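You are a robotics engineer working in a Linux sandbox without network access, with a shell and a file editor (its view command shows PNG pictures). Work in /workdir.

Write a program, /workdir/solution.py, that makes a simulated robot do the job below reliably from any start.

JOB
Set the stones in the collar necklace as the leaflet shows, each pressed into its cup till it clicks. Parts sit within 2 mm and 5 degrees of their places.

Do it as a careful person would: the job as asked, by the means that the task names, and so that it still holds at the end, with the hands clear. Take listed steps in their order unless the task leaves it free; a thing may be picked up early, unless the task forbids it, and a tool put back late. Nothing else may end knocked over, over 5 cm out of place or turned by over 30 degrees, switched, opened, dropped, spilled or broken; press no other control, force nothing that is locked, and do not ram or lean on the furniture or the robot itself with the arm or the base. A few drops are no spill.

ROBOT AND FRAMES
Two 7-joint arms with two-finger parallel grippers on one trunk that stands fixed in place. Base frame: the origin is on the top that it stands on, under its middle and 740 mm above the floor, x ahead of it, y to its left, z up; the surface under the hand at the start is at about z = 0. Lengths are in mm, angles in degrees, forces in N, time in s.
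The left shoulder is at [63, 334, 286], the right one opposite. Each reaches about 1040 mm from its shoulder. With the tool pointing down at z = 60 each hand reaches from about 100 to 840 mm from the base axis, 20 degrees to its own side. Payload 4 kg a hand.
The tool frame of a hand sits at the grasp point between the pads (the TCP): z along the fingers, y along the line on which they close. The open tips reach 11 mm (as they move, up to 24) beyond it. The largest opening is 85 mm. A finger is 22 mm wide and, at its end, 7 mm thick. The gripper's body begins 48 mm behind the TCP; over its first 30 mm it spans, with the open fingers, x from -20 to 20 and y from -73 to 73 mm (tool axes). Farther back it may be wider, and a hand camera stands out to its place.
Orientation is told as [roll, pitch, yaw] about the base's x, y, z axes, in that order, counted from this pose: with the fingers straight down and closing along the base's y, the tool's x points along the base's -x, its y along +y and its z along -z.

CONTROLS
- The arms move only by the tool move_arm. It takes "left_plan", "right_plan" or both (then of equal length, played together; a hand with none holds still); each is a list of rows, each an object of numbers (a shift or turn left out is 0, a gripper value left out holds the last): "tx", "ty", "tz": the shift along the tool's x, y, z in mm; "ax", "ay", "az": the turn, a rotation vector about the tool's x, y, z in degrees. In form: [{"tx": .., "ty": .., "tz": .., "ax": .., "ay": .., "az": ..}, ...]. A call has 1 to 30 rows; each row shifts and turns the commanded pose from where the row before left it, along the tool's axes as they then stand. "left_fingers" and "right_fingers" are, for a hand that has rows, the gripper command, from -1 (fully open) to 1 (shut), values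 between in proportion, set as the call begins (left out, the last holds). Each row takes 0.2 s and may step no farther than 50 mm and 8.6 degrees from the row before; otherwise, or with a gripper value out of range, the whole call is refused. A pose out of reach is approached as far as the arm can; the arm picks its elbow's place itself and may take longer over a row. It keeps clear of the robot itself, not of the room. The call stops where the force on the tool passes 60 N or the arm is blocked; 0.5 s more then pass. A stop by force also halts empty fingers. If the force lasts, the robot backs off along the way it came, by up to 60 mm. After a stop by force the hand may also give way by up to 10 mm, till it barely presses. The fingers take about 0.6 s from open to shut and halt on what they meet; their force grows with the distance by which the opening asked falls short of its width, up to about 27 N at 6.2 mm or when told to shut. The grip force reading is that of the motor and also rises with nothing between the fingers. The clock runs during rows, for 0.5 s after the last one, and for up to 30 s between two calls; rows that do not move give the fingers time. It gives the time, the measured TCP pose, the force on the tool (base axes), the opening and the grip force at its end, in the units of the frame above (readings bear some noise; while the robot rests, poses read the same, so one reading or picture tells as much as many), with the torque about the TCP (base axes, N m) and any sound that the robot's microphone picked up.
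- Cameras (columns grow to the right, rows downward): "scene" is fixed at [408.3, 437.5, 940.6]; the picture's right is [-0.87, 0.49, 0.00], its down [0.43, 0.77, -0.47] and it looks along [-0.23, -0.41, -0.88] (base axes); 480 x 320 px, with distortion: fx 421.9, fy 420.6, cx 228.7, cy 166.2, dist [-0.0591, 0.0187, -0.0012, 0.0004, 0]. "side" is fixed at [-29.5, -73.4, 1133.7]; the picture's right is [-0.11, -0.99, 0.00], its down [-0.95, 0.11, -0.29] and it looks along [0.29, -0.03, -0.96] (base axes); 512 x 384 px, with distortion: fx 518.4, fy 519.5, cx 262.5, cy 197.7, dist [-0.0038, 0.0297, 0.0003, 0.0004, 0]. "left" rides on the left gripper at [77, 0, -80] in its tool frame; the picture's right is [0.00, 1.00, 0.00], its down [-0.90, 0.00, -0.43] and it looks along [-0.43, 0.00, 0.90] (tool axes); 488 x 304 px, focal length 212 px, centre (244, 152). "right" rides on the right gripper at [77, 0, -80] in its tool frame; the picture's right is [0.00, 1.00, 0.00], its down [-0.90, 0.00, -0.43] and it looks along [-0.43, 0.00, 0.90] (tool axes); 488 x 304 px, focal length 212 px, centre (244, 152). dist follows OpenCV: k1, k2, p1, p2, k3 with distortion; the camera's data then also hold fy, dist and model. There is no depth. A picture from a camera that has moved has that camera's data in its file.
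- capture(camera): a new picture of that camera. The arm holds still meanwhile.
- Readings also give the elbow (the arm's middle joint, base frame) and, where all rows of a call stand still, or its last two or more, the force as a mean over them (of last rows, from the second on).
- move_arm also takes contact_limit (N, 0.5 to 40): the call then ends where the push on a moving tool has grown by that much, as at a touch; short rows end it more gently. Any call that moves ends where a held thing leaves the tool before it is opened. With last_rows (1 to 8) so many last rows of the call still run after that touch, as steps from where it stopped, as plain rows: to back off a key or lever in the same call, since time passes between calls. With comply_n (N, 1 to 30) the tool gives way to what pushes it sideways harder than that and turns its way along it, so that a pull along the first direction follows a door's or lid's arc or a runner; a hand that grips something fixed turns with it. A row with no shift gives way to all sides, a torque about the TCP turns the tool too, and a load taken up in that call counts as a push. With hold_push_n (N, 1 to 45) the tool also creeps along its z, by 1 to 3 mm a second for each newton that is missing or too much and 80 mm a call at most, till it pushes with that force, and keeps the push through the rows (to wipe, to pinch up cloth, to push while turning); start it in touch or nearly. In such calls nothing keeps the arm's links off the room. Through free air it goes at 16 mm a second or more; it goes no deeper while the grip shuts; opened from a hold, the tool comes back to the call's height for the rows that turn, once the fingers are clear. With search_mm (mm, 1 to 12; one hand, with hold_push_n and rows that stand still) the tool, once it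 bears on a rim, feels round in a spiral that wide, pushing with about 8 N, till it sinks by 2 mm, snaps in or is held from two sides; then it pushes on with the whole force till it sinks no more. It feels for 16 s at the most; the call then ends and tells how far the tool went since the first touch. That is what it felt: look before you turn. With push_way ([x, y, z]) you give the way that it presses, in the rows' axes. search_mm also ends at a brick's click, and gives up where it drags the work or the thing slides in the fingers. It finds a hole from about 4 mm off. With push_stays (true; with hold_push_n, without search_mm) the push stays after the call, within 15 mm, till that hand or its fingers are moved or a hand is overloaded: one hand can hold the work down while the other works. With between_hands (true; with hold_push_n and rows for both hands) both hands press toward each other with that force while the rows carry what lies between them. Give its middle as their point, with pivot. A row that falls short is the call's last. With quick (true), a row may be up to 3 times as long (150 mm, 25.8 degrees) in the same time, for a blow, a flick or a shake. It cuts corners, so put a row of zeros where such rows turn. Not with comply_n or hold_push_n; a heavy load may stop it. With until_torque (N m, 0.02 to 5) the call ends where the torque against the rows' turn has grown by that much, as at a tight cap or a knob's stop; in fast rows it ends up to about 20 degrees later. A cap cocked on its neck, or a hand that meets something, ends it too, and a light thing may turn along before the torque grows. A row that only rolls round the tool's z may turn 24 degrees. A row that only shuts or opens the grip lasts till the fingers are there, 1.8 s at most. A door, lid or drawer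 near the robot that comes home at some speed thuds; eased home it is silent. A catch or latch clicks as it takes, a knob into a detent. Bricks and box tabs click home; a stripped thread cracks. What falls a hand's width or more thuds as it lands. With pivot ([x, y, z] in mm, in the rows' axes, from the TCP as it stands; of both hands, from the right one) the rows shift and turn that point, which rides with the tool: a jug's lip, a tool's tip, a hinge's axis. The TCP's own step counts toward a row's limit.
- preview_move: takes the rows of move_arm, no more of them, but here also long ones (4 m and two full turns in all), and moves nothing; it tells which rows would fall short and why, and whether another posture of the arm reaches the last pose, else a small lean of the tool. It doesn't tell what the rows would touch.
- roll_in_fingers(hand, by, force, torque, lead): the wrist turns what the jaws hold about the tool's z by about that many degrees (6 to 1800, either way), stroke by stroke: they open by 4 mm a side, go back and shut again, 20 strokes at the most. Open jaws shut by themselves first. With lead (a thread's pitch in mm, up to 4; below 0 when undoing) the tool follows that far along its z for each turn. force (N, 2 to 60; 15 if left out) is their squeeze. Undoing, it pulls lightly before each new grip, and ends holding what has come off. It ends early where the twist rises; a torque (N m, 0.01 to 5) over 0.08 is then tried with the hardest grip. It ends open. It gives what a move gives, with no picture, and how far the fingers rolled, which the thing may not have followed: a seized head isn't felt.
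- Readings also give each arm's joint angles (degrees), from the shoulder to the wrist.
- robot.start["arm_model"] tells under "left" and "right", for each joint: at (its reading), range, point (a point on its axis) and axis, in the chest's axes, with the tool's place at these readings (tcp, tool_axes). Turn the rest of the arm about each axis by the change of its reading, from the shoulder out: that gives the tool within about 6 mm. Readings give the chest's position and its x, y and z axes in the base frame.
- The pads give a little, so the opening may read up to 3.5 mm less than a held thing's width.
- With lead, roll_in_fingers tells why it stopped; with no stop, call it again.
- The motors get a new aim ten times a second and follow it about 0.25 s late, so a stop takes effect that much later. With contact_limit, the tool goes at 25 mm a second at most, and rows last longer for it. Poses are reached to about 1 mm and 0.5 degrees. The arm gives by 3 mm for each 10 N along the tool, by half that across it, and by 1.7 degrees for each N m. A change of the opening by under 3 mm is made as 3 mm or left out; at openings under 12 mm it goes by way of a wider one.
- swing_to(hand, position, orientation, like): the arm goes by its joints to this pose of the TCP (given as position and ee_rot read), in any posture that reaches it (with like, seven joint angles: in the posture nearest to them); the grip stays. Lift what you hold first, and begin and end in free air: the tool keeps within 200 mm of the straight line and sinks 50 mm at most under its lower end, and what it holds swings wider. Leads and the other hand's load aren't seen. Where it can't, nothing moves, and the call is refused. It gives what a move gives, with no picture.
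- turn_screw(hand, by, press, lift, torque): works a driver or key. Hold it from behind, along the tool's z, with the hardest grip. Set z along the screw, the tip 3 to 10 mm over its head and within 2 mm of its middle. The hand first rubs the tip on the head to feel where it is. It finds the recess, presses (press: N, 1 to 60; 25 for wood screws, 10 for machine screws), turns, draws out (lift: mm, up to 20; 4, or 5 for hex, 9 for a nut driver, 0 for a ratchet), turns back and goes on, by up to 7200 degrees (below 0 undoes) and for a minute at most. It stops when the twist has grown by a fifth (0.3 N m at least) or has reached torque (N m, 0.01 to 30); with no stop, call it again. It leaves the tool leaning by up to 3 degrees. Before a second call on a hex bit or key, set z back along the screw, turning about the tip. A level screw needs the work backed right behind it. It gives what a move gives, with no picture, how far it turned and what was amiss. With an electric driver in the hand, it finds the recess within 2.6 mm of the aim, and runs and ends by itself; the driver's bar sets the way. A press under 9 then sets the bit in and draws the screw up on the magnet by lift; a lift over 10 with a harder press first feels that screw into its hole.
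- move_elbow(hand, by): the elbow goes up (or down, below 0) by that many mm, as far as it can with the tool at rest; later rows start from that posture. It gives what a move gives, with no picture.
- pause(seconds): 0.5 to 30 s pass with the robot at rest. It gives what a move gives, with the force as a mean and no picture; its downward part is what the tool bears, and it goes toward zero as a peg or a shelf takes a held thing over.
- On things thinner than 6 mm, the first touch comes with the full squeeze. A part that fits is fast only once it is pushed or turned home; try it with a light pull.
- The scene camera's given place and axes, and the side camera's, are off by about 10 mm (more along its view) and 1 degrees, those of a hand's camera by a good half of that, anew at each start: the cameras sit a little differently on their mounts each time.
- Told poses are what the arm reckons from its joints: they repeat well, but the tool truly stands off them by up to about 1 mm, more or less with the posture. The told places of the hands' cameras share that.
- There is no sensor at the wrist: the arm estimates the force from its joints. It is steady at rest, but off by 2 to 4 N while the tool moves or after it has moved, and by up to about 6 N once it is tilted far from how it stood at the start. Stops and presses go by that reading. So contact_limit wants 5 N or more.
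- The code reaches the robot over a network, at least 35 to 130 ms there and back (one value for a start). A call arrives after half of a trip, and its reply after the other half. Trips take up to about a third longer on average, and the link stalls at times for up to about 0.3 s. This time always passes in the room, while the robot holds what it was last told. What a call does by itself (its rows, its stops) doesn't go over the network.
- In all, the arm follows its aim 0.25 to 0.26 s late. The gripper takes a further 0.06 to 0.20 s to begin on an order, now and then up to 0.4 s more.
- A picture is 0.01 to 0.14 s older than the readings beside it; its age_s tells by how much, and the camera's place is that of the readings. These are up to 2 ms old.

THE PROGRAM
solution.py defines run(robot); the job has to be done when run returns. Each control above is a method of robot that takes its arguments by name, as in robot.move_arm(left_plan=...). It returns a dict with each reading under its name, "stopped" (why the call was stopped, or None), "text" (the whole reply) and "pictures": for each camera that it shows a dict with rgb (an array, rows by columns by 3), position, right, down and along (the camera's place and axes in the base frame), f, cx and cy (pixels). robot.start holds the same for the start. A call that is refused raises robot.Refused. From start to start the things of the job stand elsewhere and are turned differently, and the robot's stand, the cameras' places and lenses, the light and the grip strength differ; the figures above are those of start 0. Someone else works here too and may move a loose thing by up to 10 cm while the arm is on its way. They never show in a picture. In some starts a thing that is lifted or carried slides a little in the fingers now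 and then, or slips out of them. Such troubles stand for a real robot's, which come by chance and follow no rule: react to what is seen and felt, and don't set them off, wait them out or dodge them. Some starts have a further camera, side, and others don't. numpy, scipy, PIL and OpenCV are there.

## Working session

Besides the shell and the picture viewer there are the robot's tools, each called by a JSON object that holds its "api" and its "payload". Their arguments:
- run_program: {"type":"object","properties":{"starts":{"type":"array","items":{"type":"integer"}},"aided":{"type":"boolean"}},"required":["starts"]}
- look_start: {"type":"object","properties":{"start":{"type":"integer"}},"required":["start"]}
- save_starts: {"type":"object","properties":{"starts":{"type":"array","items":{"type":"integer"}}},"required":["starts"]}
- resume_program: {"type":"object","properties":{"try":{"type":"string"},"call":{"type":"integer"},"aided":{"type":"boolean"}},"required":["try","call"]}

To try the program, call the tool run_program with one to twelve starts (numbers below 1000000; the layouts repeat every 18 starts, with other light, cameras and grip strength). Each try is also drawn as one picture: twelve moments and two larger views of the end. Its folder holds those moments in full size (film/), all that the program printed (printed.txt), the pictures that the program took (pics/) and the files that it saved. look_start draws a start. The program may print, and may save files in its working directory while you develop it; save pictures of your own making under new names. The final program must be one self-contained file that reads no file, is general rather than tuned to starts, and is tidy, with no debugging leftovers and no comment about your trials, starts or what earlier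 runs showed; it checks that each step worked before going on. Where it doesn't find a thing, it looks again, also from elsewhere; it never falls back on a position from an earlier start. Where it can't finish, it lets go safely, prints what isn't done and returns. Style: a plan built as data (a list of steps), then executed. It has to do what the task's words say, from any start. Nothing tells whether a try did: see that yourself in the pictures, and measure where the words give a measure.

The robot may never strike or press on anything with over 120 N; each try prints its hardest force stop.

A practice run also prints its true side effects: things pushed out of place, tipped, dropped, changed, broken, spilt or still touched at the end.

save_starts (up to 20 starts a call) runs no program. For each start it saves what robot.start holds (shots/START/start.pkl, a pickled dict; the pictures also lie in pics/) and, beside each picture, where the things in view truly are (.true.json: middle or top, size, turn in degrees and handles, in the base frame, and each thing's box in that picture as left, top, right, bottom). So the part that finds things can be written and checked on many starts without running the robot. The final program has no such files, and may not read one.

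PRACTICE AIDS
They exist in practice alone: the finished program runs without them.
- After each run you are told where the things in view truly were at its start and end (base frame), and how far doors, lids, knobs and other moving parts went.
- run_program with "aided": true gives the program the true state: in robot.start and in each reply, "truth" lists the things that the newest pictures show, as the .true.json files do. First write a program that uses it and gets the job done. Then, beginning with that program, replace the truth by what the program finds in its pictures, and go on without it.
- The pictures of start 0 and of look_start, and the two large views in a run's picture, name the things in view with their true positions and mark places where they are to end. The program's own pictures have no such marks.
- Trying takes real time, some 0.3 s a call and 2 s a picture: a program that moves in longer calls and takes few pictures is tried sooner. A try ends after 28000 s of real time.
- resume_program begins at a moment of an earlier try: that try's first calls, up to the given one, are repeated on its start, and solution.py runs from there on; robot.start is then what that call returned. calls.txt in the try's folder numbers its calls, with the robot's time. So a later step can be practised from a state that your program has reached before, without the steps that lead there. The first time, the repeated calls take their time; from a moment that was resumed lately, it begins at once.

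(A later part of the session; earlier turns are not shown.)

```bash
cd /workdir; cat dev/parts/c_necklace.py dev/parts/d_stones.py
```

```text
# ------------------------------------------------------------------------------------------------
# Seeing the necklace
# ------------------------------------------------------------------------------------------------

CUP_OUTLINES = {kind: grown(outline, RIM_WIDTH) for kind, outline in OUTLINES.items()}
NECKLACE_MIDDLE = np.array([95.0, 0.0, 0.0])


@dataclass(eq=False)
class Cup:
    step: int
    kind: str
    place: np.ndarray       # in the necklace's frame, at the height of the rim
    filled: bool = False


def necklace_pose(x, y, yaw):
    """The necklace's frame: on the table under the middle of the neck ring, x toward the pendant."""
    return Pose(np.array([x, y, 0.0]), about_z(yaw))


def outside_box(points, box):
    """How far points lie outside a rectangle; below 0 inside it."""
    return np.maximum(np.maximum(box[0] - points[..., 0], points[..., 0] - box[1]),
                      np.maximum(box[2] - points[..., 1], points[..., 1] - box[3]))


def level_grid(xs, ys, z):
    return with_z(np.stack(np.meshgrid(xs, ys, indexing="ij"), axis=-1), z)


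def wire_points(cups):
    """Points along the neck ring and along the links that join it and the cups."""
    ring = polygon(NECK_RING[1], NECK_RING[1], 72) + (NECK_RING[0], 0)
    places = [cup.place[:2] for cup in cups]
    links = [(a, b) for a, b in itertools.combinations(places, 2) if np.linalg.norm(a - b) < 43]
    links += [(place, 0.75 * place) for place in places if np.linalg.norm(place) < 80]
    return np.vstack([ring] + [np.linspace(a, b, 8) for a, b in links])


class Board:
    """Mat and pad, and on them the necklace, which slides a little between its pins."""

    def __init__(self, necklace, cups):
        self.frame = self.necklace = necklace
        self.cups, self.wires = cups, wire_points(cups)
        self.lost = False       # a cup wasn't where it was expected

    def in_reach(self, point):
        """Whether a loose stone can lie there: on the table before the leaflet, off the robot's feet."""
        return (-40 < point[0] < self.frame.p[0] - MAT_BOX[0] + 5 and -560 < point[1] < 400
                and all(np.linalg.norm(point[:2] - COLUMNS[:, :2], axis=1) > COLUMNS[:, 2]))

    def floor_under(self, points):
        local = self.frame.local(points)
        return np.select([outside_box(local, PAD_BOX) < 0, outside_box(local, MAT_BOX) < 0],
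                         [PAD_Z, MAT_Z], TABLE_Z)

    def height_under(self, points):
        """The height of what a stone would lie on, the necklace's cups included."""
        heights, local = self.floor_under(points), self.necklace.local(points)[..., None, :2]
        for cup in self.cups:
            outline = OUTLINES[cup.kind]
            beyond = ((local - outline - cup.place[:2]) * edge_normals(outline)).sum(axis=-1).max(axis=-1)
            heights = np.select([beyond < 0.6, beyond < RIM_WIDTH], [SEATED_Z, RIM_Z], heights)
        return heights

    def mat_colour(self, views):
        grid = self.frame(level_grid(np.arange(-60, 180, 6), np.r_[-330:-130:6, 130:330:6], MAT_Z))
        seen = [(view, view.pixels(grid)) for view in views]
        colour = np.median(np.vstack([sample(view.rgb, pixels)[sample(view.free, pixels) > 0.99]
                                      for view, pixels in seen]), axis=0)
        return colour / colour[1]

    def mask(self, view):
        """Mark in a view what lies beside the set stones, and what beside the whole necklace."""
        def cover(image, outline, top):
            prism = np.vstack([with_z(outline, PAD_Z), with_z(outline, top)])
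            fill_hull(image, view.pixels(self.necklace(prism)), 0)

        view.beside_stones = view.free.copy()
        for cup in self.cups:
            if cup.filled:
                cover(view.beside_stones, grown(OUTLINES[cup.kind], 1.5) + cup.place[:2], HOME_Z + STONE_HEIGHT)
        view.beside_necklace = view.beside_stones.copy()
        for cup in self.cups:
            cover(view.beside_necklace, grown(CUP_OUTLINES[cup.kind], 1.0) + cup.place[:2], RIM_Z)
        for point in self.wires:
            cover(view.beside_necklace, point + polygon(3.3, 3.3, 6), RIM_Z - 1)

    def relocate(self, view):
        """Move the whole board to where a picture shows the necklace, if that is far from where it was."""
        middle, yaw = self.necklace(NECKLACE_MIDDLE), bearing(self.necklace.R[:, 0])
        score, necklace = match_necklace(view, self.cups, middle, 110, yaw + np.arange(-30, 31, 2))
        if score > 0.4 and np.linalg.norm(necklace(NECKLACE_MIDDLE) - middle) > 6:
            self.frame = self.necklace = necklace
        self.lost = False

    def follow(self, view):
        """Bring the necklace's pose up to date by the empty cups in a picture; where each was seen."""
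        cups = [cup for cup in self.cups if not cup.filled and view.covers(self.necklace(cup.place), 1)]
        if not cups:
            return {}
        necklace = slide_onto_rims(view, self.necklace, cups)
        seen = {cup: view.on_level(pixel, RIM_Z) for cup, pixel in sight_cups(view, necklace, cups)}
        if seen:
            places, found = np.array([cup.place for cup in seen]), self.necklace.local(list(seen.values()))
            arms = places - places.mean(axis=0)
            spin = about_z(np.degrees(np.cross(arms, found - places)[:, 2].sum() / ((arms ** 2).sum() + 60 ** 2)))
            self.necklace = self.necklace @ Pose(found.mean(axis=0) - spin @ places.mean(axis=0), spin)
        return seen


def brightness(view):
    return cv2.GaussianBlur(view.rgb.astype(np.float32) @ np.float32([0.7, 0.3, 0]), (0, 0), 0.5)


def match_necklace(view, cups, around, reach, yaws):
    """Slide the pattern of the cups over the rectified picture; the best score and pose."""
    cell, corner = 2.0, np.array([10.0, -100.0])
    pattern = np.zeros((86 * 4, 101 * 4), np.uint8)
    for cup in cups:
        fill_hull(pattern, ((CUP_OUTLINES[cup.kind] + cup.place[:2] - corner) / cell * 4 + 1.5)[:, ::-1], 255)
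    pattern = cv2.resize(pattern, (101, 86), interpolation=cv2.INTER_AREA).astype(np.float32)
    pattern = cv2.GaussianBlur(pattern, (0, 0), 0.8)
    image = np.sqrt(brightness(view))
    image = np.where(view.free > 0.5, image, np.percentile(image, 10)).astype(np.float32)
    xs, ys = (np.arange(-reach, size * cell + reach, cell) for size in pattern.shape)
    grid = level_grid(xs + corner[0], ys + corner[1], RIM_Z) - NECKLACE_MIDDLE
    best = (-1.0, None)
    for yaw in yaws:
        frame = Pose(with_z(around[:2], 0), about_z(yaw))
        flat = cv2.GaussianBlur(sample(image, view.pixels(frame(grid))), (0, 0), 0.6)
        flat[::2, ::2] += 0.3       # a grain that keeps blank parts from matching
        _, score, _, (column, row) = cv2.minMaxLoc(cv2.matchTemplate(flat, pattern, cv2.TM_CCOEFF_NORMED))
        if score > best[0]:
            origin = frame(np.array([xs[row], ys[column], 0]) - NECKLACE_MIDDLE)
            best = (score, necklace_pose(origin[0], origin[1], yaw))
    return best


def guess_mount(view, cups, around, yaws):
    """Shift the hand's camera along its view to where the pattern of the cups matches best."""
    def score(shift):
        view.hand.mount = np.array([0, 0, shift, 0, 0, 0], float)
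        view.refresh()
        return match_necklace(view, cups, around, 30, yaws)[0]

    score(max(range(-24, 25, 4), key=score))


def slide_onto_rims(view, necklace, cups):
    """The necklace's pose, shifted so that the outlines of these cups are bright inside and dark outside."""
    image, score = np.log(brightness(view) + 10), 0.0
    shifts = level_grid(np.arange(-7, 8), np.arange(-7, 8), 0).reshape(-1, 1, 3)
    for cup in cups:
        points, normals = along_outline(CUP_OUTLINES[cup.kind], 36)
        inner, outer = (view.pixels(necklace(with_z(points + side * normals, 0) + cup.place + shifts))
                        for side in (-1.0, 1.2))
        fall = np.clip(sample(image, inner) - sample(image, outer), -0.6, 0.6)
        score += (fall * sample(view.free, inner) * sample(view.free, outer)).sum(axis=1)
    return necklace.shifted(necklace.R @ shifts[score.argmax(), 0])


def measure_cup(view, image, necklace, cup, reach):
    """Fit a cup's bright rim near its expected place; the cup's middle, or None."""
    points, normals = along_outline(CUP_OUTLINES[cup.kind], 48)
    design = np.column_stack([normals, np.ones(len(normals))])
    fit = np.zeros(3)       # shift along and across, and swelling by glare
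    for span in (reach, 1.3, 1.0):
        offsets = np.arange(-span - 0.4, span + 0.41, 0.1)
        line = (points + cup.place[:2] + fit[:2])[:, None] + normals[:, None] * (offsets + fit[2])[:, None]
        pixels = view.pixels(necklace(with_z(line, RIM_Z)))
        profile = sample(image, pixels)
        fall = profile[:, :-8] - profile[:, 8:]
        peak = fall.argmax(axis=1)
        seen = (sample(view.free, pixels).min(axis=1) > 0.5) & (fall.max(axis=1) > 4)
        seen &= (peak > 0) & (peak < fall.shape[1] - 1)
        if seen.mean() < 0.6:
            return None
        found, weights = offsets[4:-4][peak], seen.astype(float)
        for _ in range(8):
            change = np.linalg.lstsq(design * weights[:, None], found * weights, rcond=None)[0]
            misses = found - design @ change
            weights = seen / np.sqrt(1 + (misses / 0.25) ** 2)
        fit += change
    if (seen & (abs(misses) < 0.5)).mean() < 0.62 or abs(fit[2]) > 0.8:
        return None
    return necklace(cup.place + [fit[0], fit[1], 0])


def sight_cups(view, necklace, cups, reach=2.0):
    """The empty cups that a picture shows, as pairs of cup and pixel."""
    image, sightings = brightness(view), []
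    for cup in cups:
        middle = measure_cup(view, image, necklace, cup, reach)
        if middle is not None:
            sightings.append((cup, view.pixels(middle)))
    return sightings


def adjust(sighted, necklace):
    """The camera's mount and the necklace's pose that best explain the cups in several pictures."""
    def misses(values):
        pose, parts = necklace_pose(*values[6:9]), [values[:6] / [6, 6, 10, 1, 1, 1]]
        for (view, sightings), error in zip(sighted, values[9:].reshape(-1, 6)):
            camera = view.camera_with(values[:6]).shifted(-view.hand.bias) @ Pose(error[:3], turn(error[3:]))
            pixels = view.pixels(pose([cup.place for cup, _ in sightings]), camera)
            parts += [(pixels - [pixel for _, pixel in sightings]).ravel() / 0.15,
                      error / [0.25, 0.25, 0.25, 0.04, 0.04, 0.04]]
        return np.concatenate(parts)

    start = np.concatenate([sighted[0][0].hand.mount, necklace.p[:2], [bearing(necklace.R[:, 0])],
                            np.zeros(6 * len(sighted))])
    result = least_squares(misses, start, loss="soft_l1", f_scale=2.0, max_nfev=40)
    return result.x[:6], necklace_pose(*result.x[6:9]), float(np.median(abs(result.fun)))


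# ------------------------------------------------------------------------------------------------
# Seeing the stones
# ------------------------------------------------------------------------------------------------

# Rings of a stone's crown as (scale of the outline, height above the underside).
CUT_CROWN = [(0.94, 7.9), (0.81, 10.0), (0.5, STONE_HEIGHT)]
DOMED_CROWN = [(0.94, 8.0), (0.93, 9.6), (0.82, 11.0), (0.58, 11.8), (0.3, STONE_HEIGHT)]
MIDDLE = np.array([0.0, 0.0, 5.2])      # a stone's centre of mass

# Weights of red, green and blue that make a gem stand out from mat, wood and gold, and its hue.
GEM_COLOURS = {
    "teardrop": ((0.9, -1.32, 0.42), 9), "round": ((0.9, -1.32, 0.42), 28),
    "square": ((0.9, -1.32, 0.42), 58), "hexagon": ((-0.7, 0.4, 0.3), 125),
    "oval": ((-0.9, 1.32, -0.42), 183),
}
DIRECTIONS = polygon(1, 1, 36)


class Shape:
    """A kind of stone as a convex body: origin in its underside, z toward the gem."""

    def __init__(self, kind):
        outline = OUTLINES[kind]
        crown = DOMED_CROWN if kind == "pearl" else CUT_CROWN
        rings = [with_z(grown(outline, -CHAMFER), 0), with_z(outline, CHAMFER), with_z(outline, BAND_TOP)]
        rings += [with_z(outline * scale, z) for scale, z in crown]
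        self.corners = np.vstack(rings)
        self.radius = np.linalg.norm(self.corners - MIDDLE, axis=1).max()
        index = np.arange(len(self.corners)).reshape(len(rings), -1)
        after = np.roll(index, -1, axis=1)
        faces = [(index[0, ::-1], "gold"), (index[-1], "gem")]
        for ring in (0, 1, *range(3, len(rings) - 1)):
            quads = np.column_stack([index[ring], after[ring], after[ring + 1], index[ring + 1]])
            faces += [(quad, "gold" if ring < 2 else "gem") for quad in quads]
        loops = [self.corners[face] for face, _ in faces]
        areas = np.array([np.cross(loop, np.roll(loop, -1, axis=0)).sum(axis=0) / 2 for loop in loops])
        self.normals, self.areas = unit(areas), np.linalg.norm(areas, axis=1)
        self.gold = np.array([part == "gold" for _, part in faces])
        self.touches = np.zeros((len(faces), len(self.corners)), np.float32)
        self.rests = {}     # the orientations in which it can lie on a level surface
        for row, (face, _), loop, normal in zip(self.touches, faces, loops, self.normals):
            row[face] = 1
            inward = np.cross(normal, unit(np.roll(loop, -1, axis=0) - loop))
            if ((MIDDLE - loop) * inward).sum(axis=1).min() > -0.3:
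                tilt = angle_between(normal, -UP)
                rest = turn([0, tilt, 0]) @ about_z(-bearing(normal))
                self.rests[round(tilt), round(bearing(normal)) % SYMMETRY[kind]] = rest


SHAPES = {kind: Shape(kind) for kind in OUTLINES}


@dataclass(eq=False)
class Stone:
    kind: str               # None while only its gold has been seen
    middle: np.ndarray
    pose: Pose = None       # known once it has been measured from close by
    views: list = field(default_factory=list)
    misfit: float = 0.0
    failures: int = 0
    in_the_way: bool = False    # it keeps the fingers from a neighbour

    @property
    def on_pad(self):
        return self.middle[2] > PAD_Z


def balanced(view):
    return cv2.GaussianBlur((view.rgb / view.hand.white).astype(np.float32), (0, 0), 0.6)


def chroma(colours):
    logs = np.log(np.maximum(colours, 0) + 4)
    return logs[..., 0] - logs[..., 1], logs[..., 2] - logs[..., 1]


def gem_signal(colours, kind):
    if kind != "pearl":
        return colours @ np.float32(GEM_COLOURS[kind][0]) * ~is_gold(colours)
    red, blue = chroma(colours)
    pale = np.clip((blue + 0.22) / 0.09, 0, 1) * np.clip((0.25 - np.maximum(abs(red), blue)) / 0.1, 0, 1)
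    return colours[..., 1] * pale


def is_gold(colours):
    """Gold is yellower than the wood, which itself turns yellow where it is overexposed."""
    red, blue = chroma(colours)
    limit = np.clip(-0.22 - 2.5 * red, -0.5, np.where(colours[..., 1] > 195, -0.45, -0.22))
    return (blue < limit) & (red > -0.1) & (red < -0.6 * blue)


def is_bare(view, necklace, cup):
    """Whether a picture shows the gold floor of a cup, which a stone would hide."""
    middle = np.vstack([polygon(2, 2, 6), polygon(4, 4, 12)]) + cup.place[:2]
    return is_gold(sample(balanced(view), view.pixels(necklace(with_z(middle, RIM_Z + 2))))).mean() > 0.75


def disc(size):
    return cv2.getStructuringElement(cv2.MORPH_ELLIPSE, (size, size))


def blobs(mask):
    count, labels = cv2.connectedComponents(mask.astype(np.uint8), connectivity=4)
    for label, box in enumerate(find_objects(labels), 1):
        rows, columns = np.nonzero(labels[box] == label)
        yield rows + box[0].start, columns + box[1].start


def on_floor(view, board, pixel, height):
    """The middle of a stone of which this pixel shows a point at that height."""
    for level in (PAD_Z, MAT_Z, TABLE_Z):
        point = view.on_level(pixel, level + height)
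        if board.floor_under(point + with_z(polygon(3, 3, 8), 0)).max() >= level:
            return with_z(point[:2], level + 6)


def surroundings(view, board, colours):
    """For each place of a picture, how bright the mat would look there and how blue the floor is."""
    rows, columns = np.mgrid[0:colours.shape[0]:4, 0:colours.shape[1]:4]
    floor = board.floor_under(view.on_level(np.dstack([columns, rows]), MAT_Z))
    light = colours[::4, ::4, 1] / np.select([floor == PAD_Z, floor == MAT_Z], [0.51, 1.0], 1.68)
    free = view.free[::4, ::4] > 0.5
    return [cv2.resize(median_filter(np.where(free, part, np.median(part[free])), 15), colours.shape[1::-1])
            for part in (light, chroma(colours[::4, ::4])[1])]


def spot_stones(view, board, pearls_on_necklace):
    """All that looks like a loose stone in a picture.  Glare on an empty cup looks like a pearl."""
    colours = balanced(view)
    red, blue = chroma(colours)
    light, floor_blue = surroundings(view, board, colours)
    creamy = (blue < -0.07) & (abs(blue - floor_blue) > 0.06)
    white = gem_signal(colours, "pearl") > light * np.where(creamy, 0.85, 1.5)
    white = cv2.morphologyEx(white.astype(np.uint8), cv2.MORPH_OPEN, disc(3)) > 0
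    coloured = (np.hypot(red, blue) > 0.3) & (blue > -0.17 - 0.05 * red) & (colours.max(axis=2) > 25)
    gold = cv2.morphologyEx(is_gold(colours) * view.beside_necklace, cv2.MORPH_OPEN, disc(4)) > 0.5
    masks = [("gem", coloured, 25), ("pearl", white, 35), (None, gold, 35)]
    stones, sights = [], []
    for look, mask, least in masks:
        for rows, columns in blobs(mask & (view.beside_stones > 0.5)):
            if len(rows) < 12:
                continue
            pixels = np.column_stack([columns, rows]).astype(float)
            middle = on_floor(view, board, pixels.mean(axis=0), 8)
            distance = np.linalg.norm(middle - view.camera.p)
            rays = unit(view.rays(pixels))
            area = ((rays @ view.camera.R[:, 2]) ** 3).sum() * (distance / view.focal) ** 2
            spread = abs(np.linalg.eigvalsh(np.cov(rays.T * distance))) ** 0.5
            glare = (look == "pearl" and view.beside_necklace[rows, columns].mean() < 0.5
                     and not (pearls_on_necklace and np.median(view.rgb[rows, columns, 1]) < 235))
            if (not (least < area < 520 and spread[1] > 1.3 and spread[2] < 9 and view.covers(middle))
                    or glare or not board.in_reach(middle)
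                    or any(np.linalg.norm(other - unit(rays.mean(axis=0))) * distance < 13 for other in sights)):
                continue
            kind = look
            if look == "gem":
                strong = np.argsort(np.hypot(red, blue)[rows, columns])[len(rows) // 2:]
                hue = bearing([np.median(part[rows, columns][strong]) for part in (red, blue)])
                kind = min(GEM_COLOURS, key=lambda name: abs(wrap(GEM_COLOURS[name][1] - hue)))
            stones.append(Stone(kind, middle))
            sights.append(unit(rays.mean(axis=0)))
    return stones


def gem_mask(colours, kind, shown, offset):
    """Where a gem shows in a patch of a picture; offset is the distance from the patch's middle."""
    signal = gem_signal(colours, kind) * shown
    if kind != "pearl":
        strong = np.percentile(signal[offset < 8], 80)
        return (signal > strong * (0.2 if kind == "hexagon" else 0.4)) & (strong > 12)
    mask = signal > max(0.4 * np.percentile(signal[offset < 8], 90), 45)
    grey_floor = (signal > 0.5 * colours[..., 1]) & (offset > 13)
    if grey_floor.mean() > 0.01:
        blue = chroma(colours)[1]
        mask &= (blue < np.median(blue[grey_floor]) - 0.05) | (signal > 1.5 * np.median(signal[grey_floor]))
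    return mask


class Sighting:
    """The outlines of a stone's gem, of its gold and of the whole, across the line of sight.

    An outline is kept as its extent in each of the DIRECTIONS, in mm at the stone's distance.
    """
    CELL, HALF = 0.25, 24.0

    def __init__(self, view, middle, kind):
        sight = unit(middle - view.camera.p)
        right = unit(np.cross(view.camera.R[:, 1], sight))
        self.eye = Pose(view.camera.p, np.column_stack([right, np.cross(sight, right), sight]))
        self.distance = np.linalg.norm(middle - view.camera.p)
        steps = np.arange(-self.HALF, self.HALF, self.CELL)
        grid = level_grid(steps, steps, self.distance)
        pixels = view.pixels(self.eye(grid))
        colours = sample(balanced(view), pixels)
        offset = np.linalg.norm(grid[..., :2], axis=-1)
        for_gem, for_gold = ((sample(mask, pixels) > 0.5) & (offset < 18)
                             for mask in (view.beside_stones, view.beside_necklace))
        gem = self.nearest(gem_mask(colours, kind, for_gem, offset), offset)
        gold = is_gold(colours) & for_gold
        whole = self.nearest(cv2.morphologyEx((gem | gold).astype(np.uint8), cv2.MORPH_CLOSE, disc(13)), offset)
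        gem, gold = gem & whole, gold & whole & ~gem
        self.gold_share = gold.sum() / max(gold.sum() + gem.sum(), 1)
        parts = [("gem", gem, for_gem)] * int(self.gold_share < 0.75)
        parts += [("gold", gold, for_gold), ("whole", whole, for_gold)] * int(self.gold_share > 0.3)
        self.on_necklace = (for_gem & ~for_gold)[offset < 9].mean() > 0.2
        self.outlines = {}
        for part, mask, shown in parts:
            if mask.sum() * self.CELL ** 2 > 20:
                extents = grid[mask][:, :2] @ DIRECTIONS.T
                weights = cv2.erode(shown.astype(np.uint8), disc(5))[mask][extents.argmax(axis=0)].astype(float)
                if kind == "pearl":     # its lower side mirrors the floor's colour
                    lower = DIRECTIONS @ (UP @ self.eye.R)[:2] < -0.22
                    weights[lower & gem[mask][extents.argmax(axis=0)]] *= 0.2
                if weights.mean() > 0.25:
                    self.outlines[part] = (extents.max(axis=0), weights)
        if self.outlines:
            self.middle = self.eye(grid[whole].mean(axis=0))
        self.debug = colours, gem, gold  # DBG

    @staticmethod
    def nearest(mask, offset):
        """The blob that has most of itself near the middle, without thin strands."""
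        mask = cv2.morphologyEx(mask.astype(np.uint8), cv2.MORPH_OPEN, disc(7))
        count, labels = cv2.connectedComponents(mask)
        if count < 2:
            return mask > 0
        return labels == 1 + np.bincount(labels.ravel(), np.exp(-(offset.ravel() / 8) ** 2))[1:].argmax()

    def at_height(self, z):
        sight = self.middle - self.eye.p
        return self.eye.p + sight * (z - self.eye.p[2]) / sight[2]

    def misses(self, shape, rotations, places, slack=0.0):
        """By how much the stone in each of these poses misses what was seen, a slack shift apart."""
        corners = self.eye.local(shape.corners @ rotations.transpose(0, 2, 1) + places[:, None])
        extents = (corners[..., :2] / corners[..., 2:] * self.distance) @ DIRECTIONS.T
        to_eye = np.einsum("hij,hi->hj", rotations, unit(self.eye.p - places - rotations @ MIDDLE))
        facing = np.maximum(to_eye @ shape.normals.T, 0)
        result = []
        for part, (seen, weights) in self.outlines.items():
            faces = {"whole": True, "gem": ~shape.gold, "gold": shape.gold}[part]
            shown = (facing * faces) @ shape.touches > 0
            result.append(seen - np.where(shown[..., None], extents, -10.0).max(axis=1))
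        weights = np.concatenate([weights for _, weights in self.outlines.values()])
        result = np.hstack(result) * weights
        if slack:
            shifts = np.tile(DIRECTIONS, (len(self.outlines), 1)) * weights[:, None]
            result -= np.clip(result @ np.linalg.pinv(shifts).T, -slack, slack) @ shifts.T
        result = result.reshape(len(places), len(self.outlines), -1)
        weights = weights.reshape(len(self.outlines), -1)
        swelling = np.clip(result.sum(axis=2) / (weights.sum(axis=1) + 2), -0.7, 0.7)     # by blur
        result = (result - swelling[..., None] * weights).reshape(len(places), -1)
        share = (facing * shape.gold) @ shape.areas / (facing @ shape.areas) - self.gold_share
        share -= np.clip(share, -0.1, 0.6 if self.on_necklace else 0.25)
        return np.hstack([result, np.tile(10 * share[:, None], 6)])


def misfit(misses):
    """A mean of the misses that a few bad places don't spoil."""
    return np.mean(np.sqrt(misses ** 2 + 0.01) - 0.1, axis=-1)


def refine(sightings, shape, pose_of, count):
    """Vary pose_of(values) from zeros till it matches the sightings; the pose and its misfit."""
    def misses(values):
        poses = [pose_of(row) for row in np.atleast_2d(values)]
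        rotations, places = np.array([pose.R for pose in poses]), np.array([pose.p for pose in poses])
        return np.hstack([sighting.misses(shape, rotations, places, slack=1.5 * (sighting is not sightings[-1]))
                          for sighting in sightings])

    values, nudges = np.zeros(count), np.vstack([np.zeros(count), np.eye(count), -np.eye(count)]) * 0.25
    for _ in range(12):
        tried = misses(values + nudges)
        slopes = (tried[1:count + 1] - tried[count + 1:]) / 0.5
        weighted = slopes / np.sqrt(1 + (tried[0] / 0.2) ** 2)
        step = np.linalg.solve(weighted @ slopes.T + 0.05 * np.eye(count), weighted @ tried[0])
        values -= np.clip(step, -2, 2)
        if abs(step).max() < 0.02:
            break
    return pose_of(values), float(misfit(misses(values))[0])


def standing_on(shape, rotation, middle, level):
    lowest = (shape.corners @ rotation[2]).min()
    return Pose(with_z((middle - rotation @ MIDDLE)[:2], level - lowest), rotation)


def fit_stone(sightings, kind, board, leaning=False):
    """The pose in which a stone of this kind best matches the sightings, and its misfit."""
    shape, latest = SHAPES[kind], sightings[-1]
    rests = list(shape.rests.values())
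    if leaning:
        rests = [turn([0, tilt, 0]) @ about_z(spin) for tilt in (25, 50, 75, 110, 150)
                 for spin in range(0, SYMMETRY[kind], 30)]
    rotations = np.array([about_z(yaw) @ rest for rest in rests for yaw in range(0, 360, 15)])
    places = latest.middle - rotations @ MIDDLE
    rough = sum(misfit(sighting.misses(shape, rotations, places, slack=np.inf)) for sighting in sightings)
    rough = rough.reshape(len(rests), -1)
    chosen = [rotations[rest * rough.shape[1] + rough[rest].argmin()] for rest in rough.min(axis=1).argsort()[:3]]
    near = latest.middle + level_grid(np.arange(-13, 14), np.arange(-13, 14), 0).reshape(-1, 3)
    results = []
    for rotation, level in itertools.product(chosen, set(board.height_under(near))):
        start = latest.at_height(level + 6)

        def pose_of(values):
            spin = turn(np.r_[values[3:], 0] * 5) @ about_z(values[2] * 5) if leaning else about_z(values[2] * 5)
            return standing_on(shape, spin @ rotation, start + [*values[:2], 0], level)

        pose, cost = refine(sightings, shape, pose_of, 5 if leaning else 3)
        corners = pose(shape.corners * [0.8, 0.8, 1])
        sunk = (board.height_under(corners) - corners[:, 2]).max() > (4 if level < SEATED_Z else 1)
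        base = pose(MIDDLE) + with_z(polygon(2, 2, 4), 0) if level < RIM_Z else corners
        borne = board.height_under(base).max() >= level
        unusual = abs(wrap(pose.tilt, 90)) > 1 or level == RIM_Z
        results.append((cost + 0.2 * (sunk or not borne) + 0.06 * unusual, pose))
    cost, pose = min(results, key=lambda result: result[0])
    return pose, cost


def turned_to_corners(views, pose):
    """An upright round stone's pose with a finer turn, from the twelve slight corners of its gem."""
    rays, radii, corners = polygon(1, 1, 120), np.arange(5, 12, 0.1), 0
    for view in views:
        signal = balanced(view) @ np.float32(GEM_COLOURS["round"][0])
        middle = pose([0, 0, CUT_CROWN[0][1]])
        for _ in range(3):
            profiles = sample(signal, view.pixels(middle + with_z(rays[:, None] * radii[:, None], 0)))
            falls = (np.minimum(np.gradient(profiles, axis=1), 0) ** 2 + 1e-6) * np.exp(-((radii - 8.4) / 2) ** 2)
            waves = np.fft.ifft(falls @ radii / falls.sum(axis=1))
            middle += [2 * waves[1].real, 2 * waves[1].imag, 0]
        corners += waves[12] * np.exp(-(angle_between(view.camera.p - middle, UP) / 30) ** 2)
    return Pose(pose.p, about_z(np.angle(corners, deg=True) / 12))


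def measure_stone(views, middle, kinds, board):
    """Which of these kinds the stone near middle is, how it lies, and the misfit; or None."""
    results = []
    for kind in kinds:
        sightings = [Sighting(view, middle, kind) for view in views]
        if all(sighting.outlines for sighting in sightings):
            pose, cost = fit_stone(sightings, kind, board)
            around = board.floor_under(pose(MIDDLE) + with_z(polygon(16, 16, 8), 0))
            if cost > 0.3 and len(views) > 1 and (np.ptp(around) > 0 or around[0] == PAD_Z):
                leaning, leaning_cost = fit_stone(sightings, kind, board, leaning=True)
                if leaning_cost < 0.7 * cost:
                    pose, cost = leaning, leaning_cost
            if kind == "round" and pose.tilt < 1:
                pose = turned_to_corners(views, pose)
            results.append((kind, pose, cost))
    return min(results, key=lambda result: result[2], default=None)
```

```bash
cd /workdir; cat dev/parts/e_plan.py
```

```text
# ------------------------------------------------------------------------------------------------
# Planning grips and ways
# ------------------------------------------------------------------------------------------------

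# The hand behind its fingers as balls (x, y, z, radius) in the tool frame; the last is the camera.
HAND_BALLS = np.array([(0, 30, -58, 21), (0, -30, -58, 21), (0, 0, -62, 22), (0, 0, -95, 38),
                       (0, 0, -130, 42), (0, 0, -180, 44), (0, 0, -245, 44), (0, 0, -310, 46),
                       (77, 0, -90, 24)], float)
BALL_MARGIN = 14.0
TRAVEL_Z, LOOK_Z, HOVER = 88.0, 66.0, 35.0
OPEN_MIDDLE = np.array([310.0, 0.0, 135.0])
PICK_SLACK, PUT_SLACK = 8.0, 5.0        # how much wider than the stone the fingers open
BAND_MIDDLE = (CHAMFER + BAND_TOP) / 2
TIP_CLEARANCE = {"set": 2.3, "turn": 0.3, "shift": 0.9, "rescue": 0.9}     # over the stone's lowest point
SPARE_PLACES = [(u, v, MAT_Z) for u in (-20, 30, 80, 130) for v in (-285, -230, -175, 175, 230, 285)]


@functools.lru_cache(maxsize=None)
def hand_probes(opening):
    """Points of the fingers and of their closing way, and the hand's balls: (x, y, z, radius)."""
    tip, inner = tip_reach(opening), opening / 2
    finger = np.vstack([
        box_corners((-11, -4, 4, 11), (inner, inner + PAD_THICKNESS), (tip, tip - 10, tip - 22)),
        box_corners((-11, 11), (inner - PICK_SLACK / 2, inner + PAD_THICKNESS / 2), (tip,)),
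        box_corners((-8, 0, 8), (inner + 14,), (tip - 6, tip - 18, tip - 30)),
        box_corners((-15, 15), (inner + 1, inner + 12, inner + 24), (tip - 40,))])
    return np.vstack([with_z(finger, 0), with_z(finger * [1, -1, 1], 0), HAND_BALLS])


class Room:
    """What the hand has to keep clear of, as upright prisms."""

    def __init__(self, board, stones, wanted=None):
        self.board, posts = board, []
        for box, top in ((MAT_BOX, MAT_Z), (PAD_BOX, PAD_Z)):
            posts += [(x, y, 2.5, top) for x, y, _ in board.frame(box_corners(box[:2], box[2:], (0,)))]
        for cup in board.cups:
            x, y, _ = board.necklace(cup.place)
            posts.append((x, y, RADII[cup.kind] + RIM_WIDTH + 0.2, RIM_Z))
            if cup.filled:
                posts.append((x, y, RADII[cup.kind], HOME_Z + STONE_HEIGHT))
        for stone in stones:
            if stone is not wanted:
                x, y, z = stone.middle
                flat = stone.pose is not None and stone.pose.tilt < 5
                radius = RADII[stone.kind or "teardrop"]
                posts.append((x, y, radius + 0.5, z + 7) if flat else (x, y, radius + 2, z + 11))
            elif stone.on_pad:
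                wires = board.necklace(with_z(board.wires, RIM_Z))
                posts += [(x, y, 2.5, z) for x, y, z in wires[np.linalg.norm(wires - stone.middle, axis=1) < 40]]
        self.posts = np.vstack([COLUMNS, posts])

    def gap(self, poses, opening):
        """The least sideways gap between the hand in these poses and what it doesn't pass over."""
        probes = hand_probes(round(opening))
        points = np.vstack([pose(probes[:, :3]) for pose in poses])
        radius = np.tile(probes[:, 3], len(poses))
        bottom = points[:, 2] - radius - np.where(radius > 0, 4.0, 0.2)
        local = self.board.frame.local(points)
        to_leaflet = local[:, 0] - MAT_BOX[0] + 10 + 0.3 * points[:, 2]
        sides = np.column_stack([
            np.linalg.norm(points[:, None, :2] - self.posts[:, :2], axis=2) - self.posts[:, 2],
            outside_box(local, MAT_BOX), outside_box(local, PAD_BOX), to_leaflet, np.full(len(points), -50.0)])
        tops = np.r_[self.posts[:, 3], MAT_Z, PAD_Z, 280.0, TABLE_Z]
        return float((np.where(bottom[:, None] < tops, sides, 200.0).min(axis=1)
                      - radius - BALL_MARGIN * (radius > 0)).min())

    def awkwardness(self, hand, pose, opening):
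        """A cost of working at a pose and of hovering over it; infinite where that can't be done."""
        poses = [pose, pose.shifted(HOVER * UP)]
        strain = max(hand.strain(each) for each in poses)
        gap = self.gap(poses, opening) if strain < 0.95 else 0.0
        return 2 * strain ** 2 + 0.25 * max(0.0, 6 - gap) if gap > 1 else np.inf

    def way(self, hand, start, end, opening):
        """The poses of a way from start to end that passes over the stones, or None."""
        def raised(pose):
            return pose.at_height(max(pose.p[2], TRAVEL_Z))

        def drawn_out(pose):
            offset = OPEN_MIDDLE - pose.p
            return pose.shifted(offset * 120 / max(120, np.linalg.norm(offset))).at_height(OPEN_MIDDLE[2])

        def righted(pose):
            return tool_pose(pose.p, yaw_and_lean(pose.R)[0])

        choices = [(raised,), (raised, righted), (raised, drawn_out), (raised, drawn_out, righted),
                   (raised, drawn_out, drawn_out, righted)]
        if np.linalg.norm(end.p - start.p) < 40:
            choices.insert(0, ())
        allowed = min(0.5, self.gap([start], opening)), max(1.0, hand.strain(start))
        for stages in choices:
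            out, back = ([*itertools.accumulate(stages, lambda pose, stage: stage(pose), initial=pose)]
                         for pose in (start, end))
            way = hand.route(*out[1:], *back[::-1], start=start)
            if self.gap(way, opening) >= allowed[0] and max(map(hand.strain, way)) <= allowed[1]:
                return way
        return None


@dataclass
class Transfer:
    """How a hand takes a stone and where it lets go of it."""
    cost: float
    hand: Hand
    width: float
    held: Pose          # the stone in the tool's frame
    pick: Pose
    cup: Cup            # None if it goes to a spare place
    put: Pose = None


def grip_lines(stone):
    """The level lines along which fingers can close on the band: (point, direction, width)."""
    outline, pose = OUTLINES[stone.kind], stone.pose
    normals = edge_normals(outline)
    if 12 < pose.tilt < 168:
        normals = np.outer((1, -1), unit(np.cross(UP, pose.R[:, 2])) @ pose.R[:, :2])
    for normal in normals:
        across, along = outline @ normal, outline @ [-normal[1], normal[0]]
        faces = [along[across > across.max() - 0.3], along[across < across.min() + 0.3]]
        low, high = max(face.min() for face in faces), min(face.max() for face in faces)
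        if len(normals) == 2 or (high > low - 0.5 and min(map(len, faces)) > 1):
            point = normal * (across.max() + across.min()) / 2 + np.array([-normal[1], normal[0]]) * (low + high) / 2
            yield with_z(point, BAND_MIDDLE), with_z(normal, 0), float(np.ptp(across))


def any_lines(stone):
    """Level lines through the stone in all directions, for where it can't be taken by two faces."""
    point = np.array([0.0, 0.0, BAND_MIDDLE])
    for direction in with_z(DIRECTIONS, 0) @ stone.pose.R:
        across = (SHAPES[stone.kind].corners - point) @ direction
        yield point + direction * (across.max() + across.min()) / 2, direction, float(np.ptp(across))


def pitch_pairs(stone, aim):
    """The pitches of the tool at taking and at letting go, with a cost for each pair."""
    tilt = stone.pose.tilt
    if aim != "turn":
        pitches = {"set": range(-30, 31, 10), "shift": range(-30, 51, 10), "rescue": (-20, 0, 20)}[aim]
        return [(pitch, pitch, (pitch / 25) ** 2) for pitch in pitches]
    turns = [(tilt - 90, 0.0)] if tilt > 130 else [(tilt - left, left / 25) for left in (0, 15, 28) if left < tilt]
    pairs = [(low, low + by, cost + (low / 35) ** 2 + ((low + by) / 70) ** 2)
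             for by, cost in turns for low in range(-35, 1, 5) if low + by <= 72]
    return pairs + [(high, low, cost) for low, high, cost in pairs]


def grips(stone, aim):
    """Ways to hold the stone, as (cost, width, stone in the tool's frame, pitch at letting go)."""
    shape, pose = SHAPES[stone.kind], stone.pose
    lines = list(any_lines(stone) if aim == "rescue" else grip_lines(stone))
    narrowest = min(width for _, _, width in lines)
    patch = box_corners((-1.5, 0, 1.5), (0,), np.linspace(-2.7, 2.7, 10))
    floors = [pose(shape.corners)[:, 2].min() + 0.9]
    if aim == "rescue" and stone.on_pad and floors[0] < RIM_Z:
        floors.append(RIM_Z + 0.4)
    for (point, direction, width), (first, last, cost) in itertools.product(lines, pitch_pairs(stone, aim)):
        closing = unit((pose.R @ direction) * [1, 1, 0])
        turned = turn(closing * (last - first)) @ pose.R
        if aim == "turn" and angle_between(turned[:, 2], UP) > pose.tilt - abs(last - first) + 2:
            continue
        height = ((point - shape.corners) @ turned[2]).max()
        rotation = tool_pose(point, bearing(closing) - 90, first).R.T @ pose.R
        touching = patch @ np.array([np.cross(direction, UP), direction, UP]) @ rotation.T
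        if aim == "turn":       # a stone that is left on its side should lie low
            cost += 0.5 * (height - 7) * (pose.tilt > 130)
        else:
            cost += 0.4 * (width - narrowest)
        for floor, offset in itertools.product(floors, (0, 2, -2, 3.5, -3.5, 5, -5, 7.5, -7.5)):
            rooms = pose(point)[2] - floor, height - TIP_CLEARANCE[aim]
            depth = min(5.0, *((room - PAD_HALF_WIDTH * abs(np.sin(pitch)) - offset * np.sin(pitch)) / np.cos(pitch)
                               for room, pitch in zip(rooms, np.radians([first, last]))))
            covered = np.mean((touching[:, 2] < depth) & (abs(touching[:, 0] + offset) < PAD_HALF_WIDTH))
            if covered >= (0.15 if aim == "rescue" else 0.5):
                held = Pose(np.array([offset, 0, tip_reach(width) - depth]) - rotation @ point, rotation)
                yield cost + 5 * (1 - covered) + 0.06 * abs(offset), width, held, last


def puts(transfer, kind, pitch, room):
    """The tool's poses at which it could let go: over the cup, or over a spare place on the mat."""
    if transfer.cup is not None:
        for spin in range(0, 360, SYMMETRY[kind]):
            seated = Pose(with_z(transfer.cup.place[:2], SEATED_Z), about_z(spin))
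            yield room.board.necklace @ seated @ transfer.held.inverse()
        return
    for place in room.board.frame(SPARE_PLACES):
        if (np.linalg.norm(room.posts[:, :2] - place[:2], axis=1) - room.posts[:, 2]).min() > 28:
            for yaw in range(0, 360, 30):
                rotation = tool_pose(place, yaw, pitch).R @ transfer.held.R
                yield standing_on(SHAPES[kind], rotation, place, MAT_Z) @ transfer.held.inverse()


def pressing_pose(point, put):
    """The upright tool with its shut fingertips on a seated stone, turned as it let go of it."""
    return tool_pose(with_z(point[:2], SEATED_Z + STONE_HEIGHT + tip_reach(0)), yaw_and_lean(put.R)[0])


def detour(hand, start, end):
    change = hand.polar(end) - hand.polar(start)
    return abs(change[3]) / 250 + np.linalg.norm(end.p - start.p) / 600


def sequel_cost(transfer, put, room):
    """How awkward the next step is: pressing, turning a stone off its side, or a grip the other way round."""
    hand, stone = transfer.hand, put @ transfer.held
    if transfer.cup is not None:
        return 0.0 if hand.strain(pressing_pose(put.p, put)) < 0.85 else np.inf
    yaw, pitch = (bearing(stone.R[:, 2]), -20) if 45 < stone.tilt < 135 else (yaw_and_lean(put.R)[0], 0)
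    return min(room.awkwardness(hand, tool_pose(with_z(stone.p[:2], MAT_Z + 32), yaw + 180, pitch), 25), 4.0)


def completed(transfer, kind, pitch, room):
    """The transfer with its best place of letting go; at an infinite cost if there is none."""
    hand, options = transfer.hand, [(np.inf, None)]
    for put in puts(transfer, kind, pitch, room):
        cost = room.awkwardness(hand, put, transfer.width + PUT_SLACK)
        if np.isfinite(cost):
            options.append((cost + detour(hand, transfer.pick, put) + sequel_cost(transfer, put, room), put))
    cost, put = min(options, key=lambda option: option[0])
    return replace(transfer, cost=transfer.cost + cost, put=put)


def plan_transfers(stone, aim, cup, hands, room):
    """Transfers that set, turn, shift or rescue a stone, the best first."""
    holds, transfers = list(grips(stone, aim)), []
    for hand in hands:
        picks = []
        for cost, width, held, pitch in holds:
            pick = stone.pose @ held.inverse()
            cost += room.awkwardness(hand, pick, width + PICK_SLACK)
            if np.isfinite(cost):
                cost += 1.5 if hand.parked else detour(hand, hand.goal, pick) + 0.5 * (not hovers(hand, pick))
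                picks.append((Transfer(cost, hand, width, held, pick, cup), pitch))
        taken = []
        for transfer, pitch in sorted(picks, key=lambda pick: pick[0].cost):
            apart = [abs(turn_vector(other.pick.R.T @ transfer.pick.R)).max() for other in taken]
            if len(taken) < 10 and min(apart, default=90) > 4:
                transfer = completed(transfer, stone.kind, pitch, room)
                if np.isfinite(transfer.cost):
                    taken.append(transfer)
        transfers += taken
    return sorted(transfers, key=lambda transfer: transfer.cost)


def hovers(hand, pick):
    """Whether the hand stands about over this pose."""
    return (np.linalg.norm(hand.goal.p - pick.p - HOVER * UP) < 7
            and np.linalg.norm(turn_vector(hand.goal.R.T @ pick.R)) < 17)


def viewpoints(hand, point, distance, room, unlike=None):
    """Tool poses from which the camera sees a point from about that far, the best first."""
    options = []
    for twist, pitch, ahead in itertools.product(range(30, 331, 20), (0, 15, -15, 28, -28), (0, 9, 20, 30)):
        pose = tool_pose(point, bearing(point - hand.shoulder) + twist, pitch)
        sight = pose.R @ turn([0, -ahead, 0]) @ UP
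        pose = pose.shifted(-distance * sight - pose.R @ CAMERA_IN_TOOL)
        slant = angle_between(sight, -UP)
        if slant < 46 and np.hypot(*(pose.p - hand.shoulder)[:2]) > 200:
            farther = max(0.0, (pose.p[2] - LOOK_Z) / sight[2])
            pose = pose.shifted(-farther * sight)
            cost = room.awkwardness(hand, pose, 60) + (pitch / 30) ** 2 + (slant / 30) ** 2
            cost += farther / 25 + 0.3 * (ahead == 0)
            cost += 0 if hand.parked else detour(hand, hand.goal, pose)
            cost += 3 * (unlike is not None and angle_between(sight, point - unlike.camera.p) < 25)
            options.append((cost, pose))
    return [pose for cost, pose in sorted(options, key=lambda option: option[0]) if np.isfinite(cost)]
```

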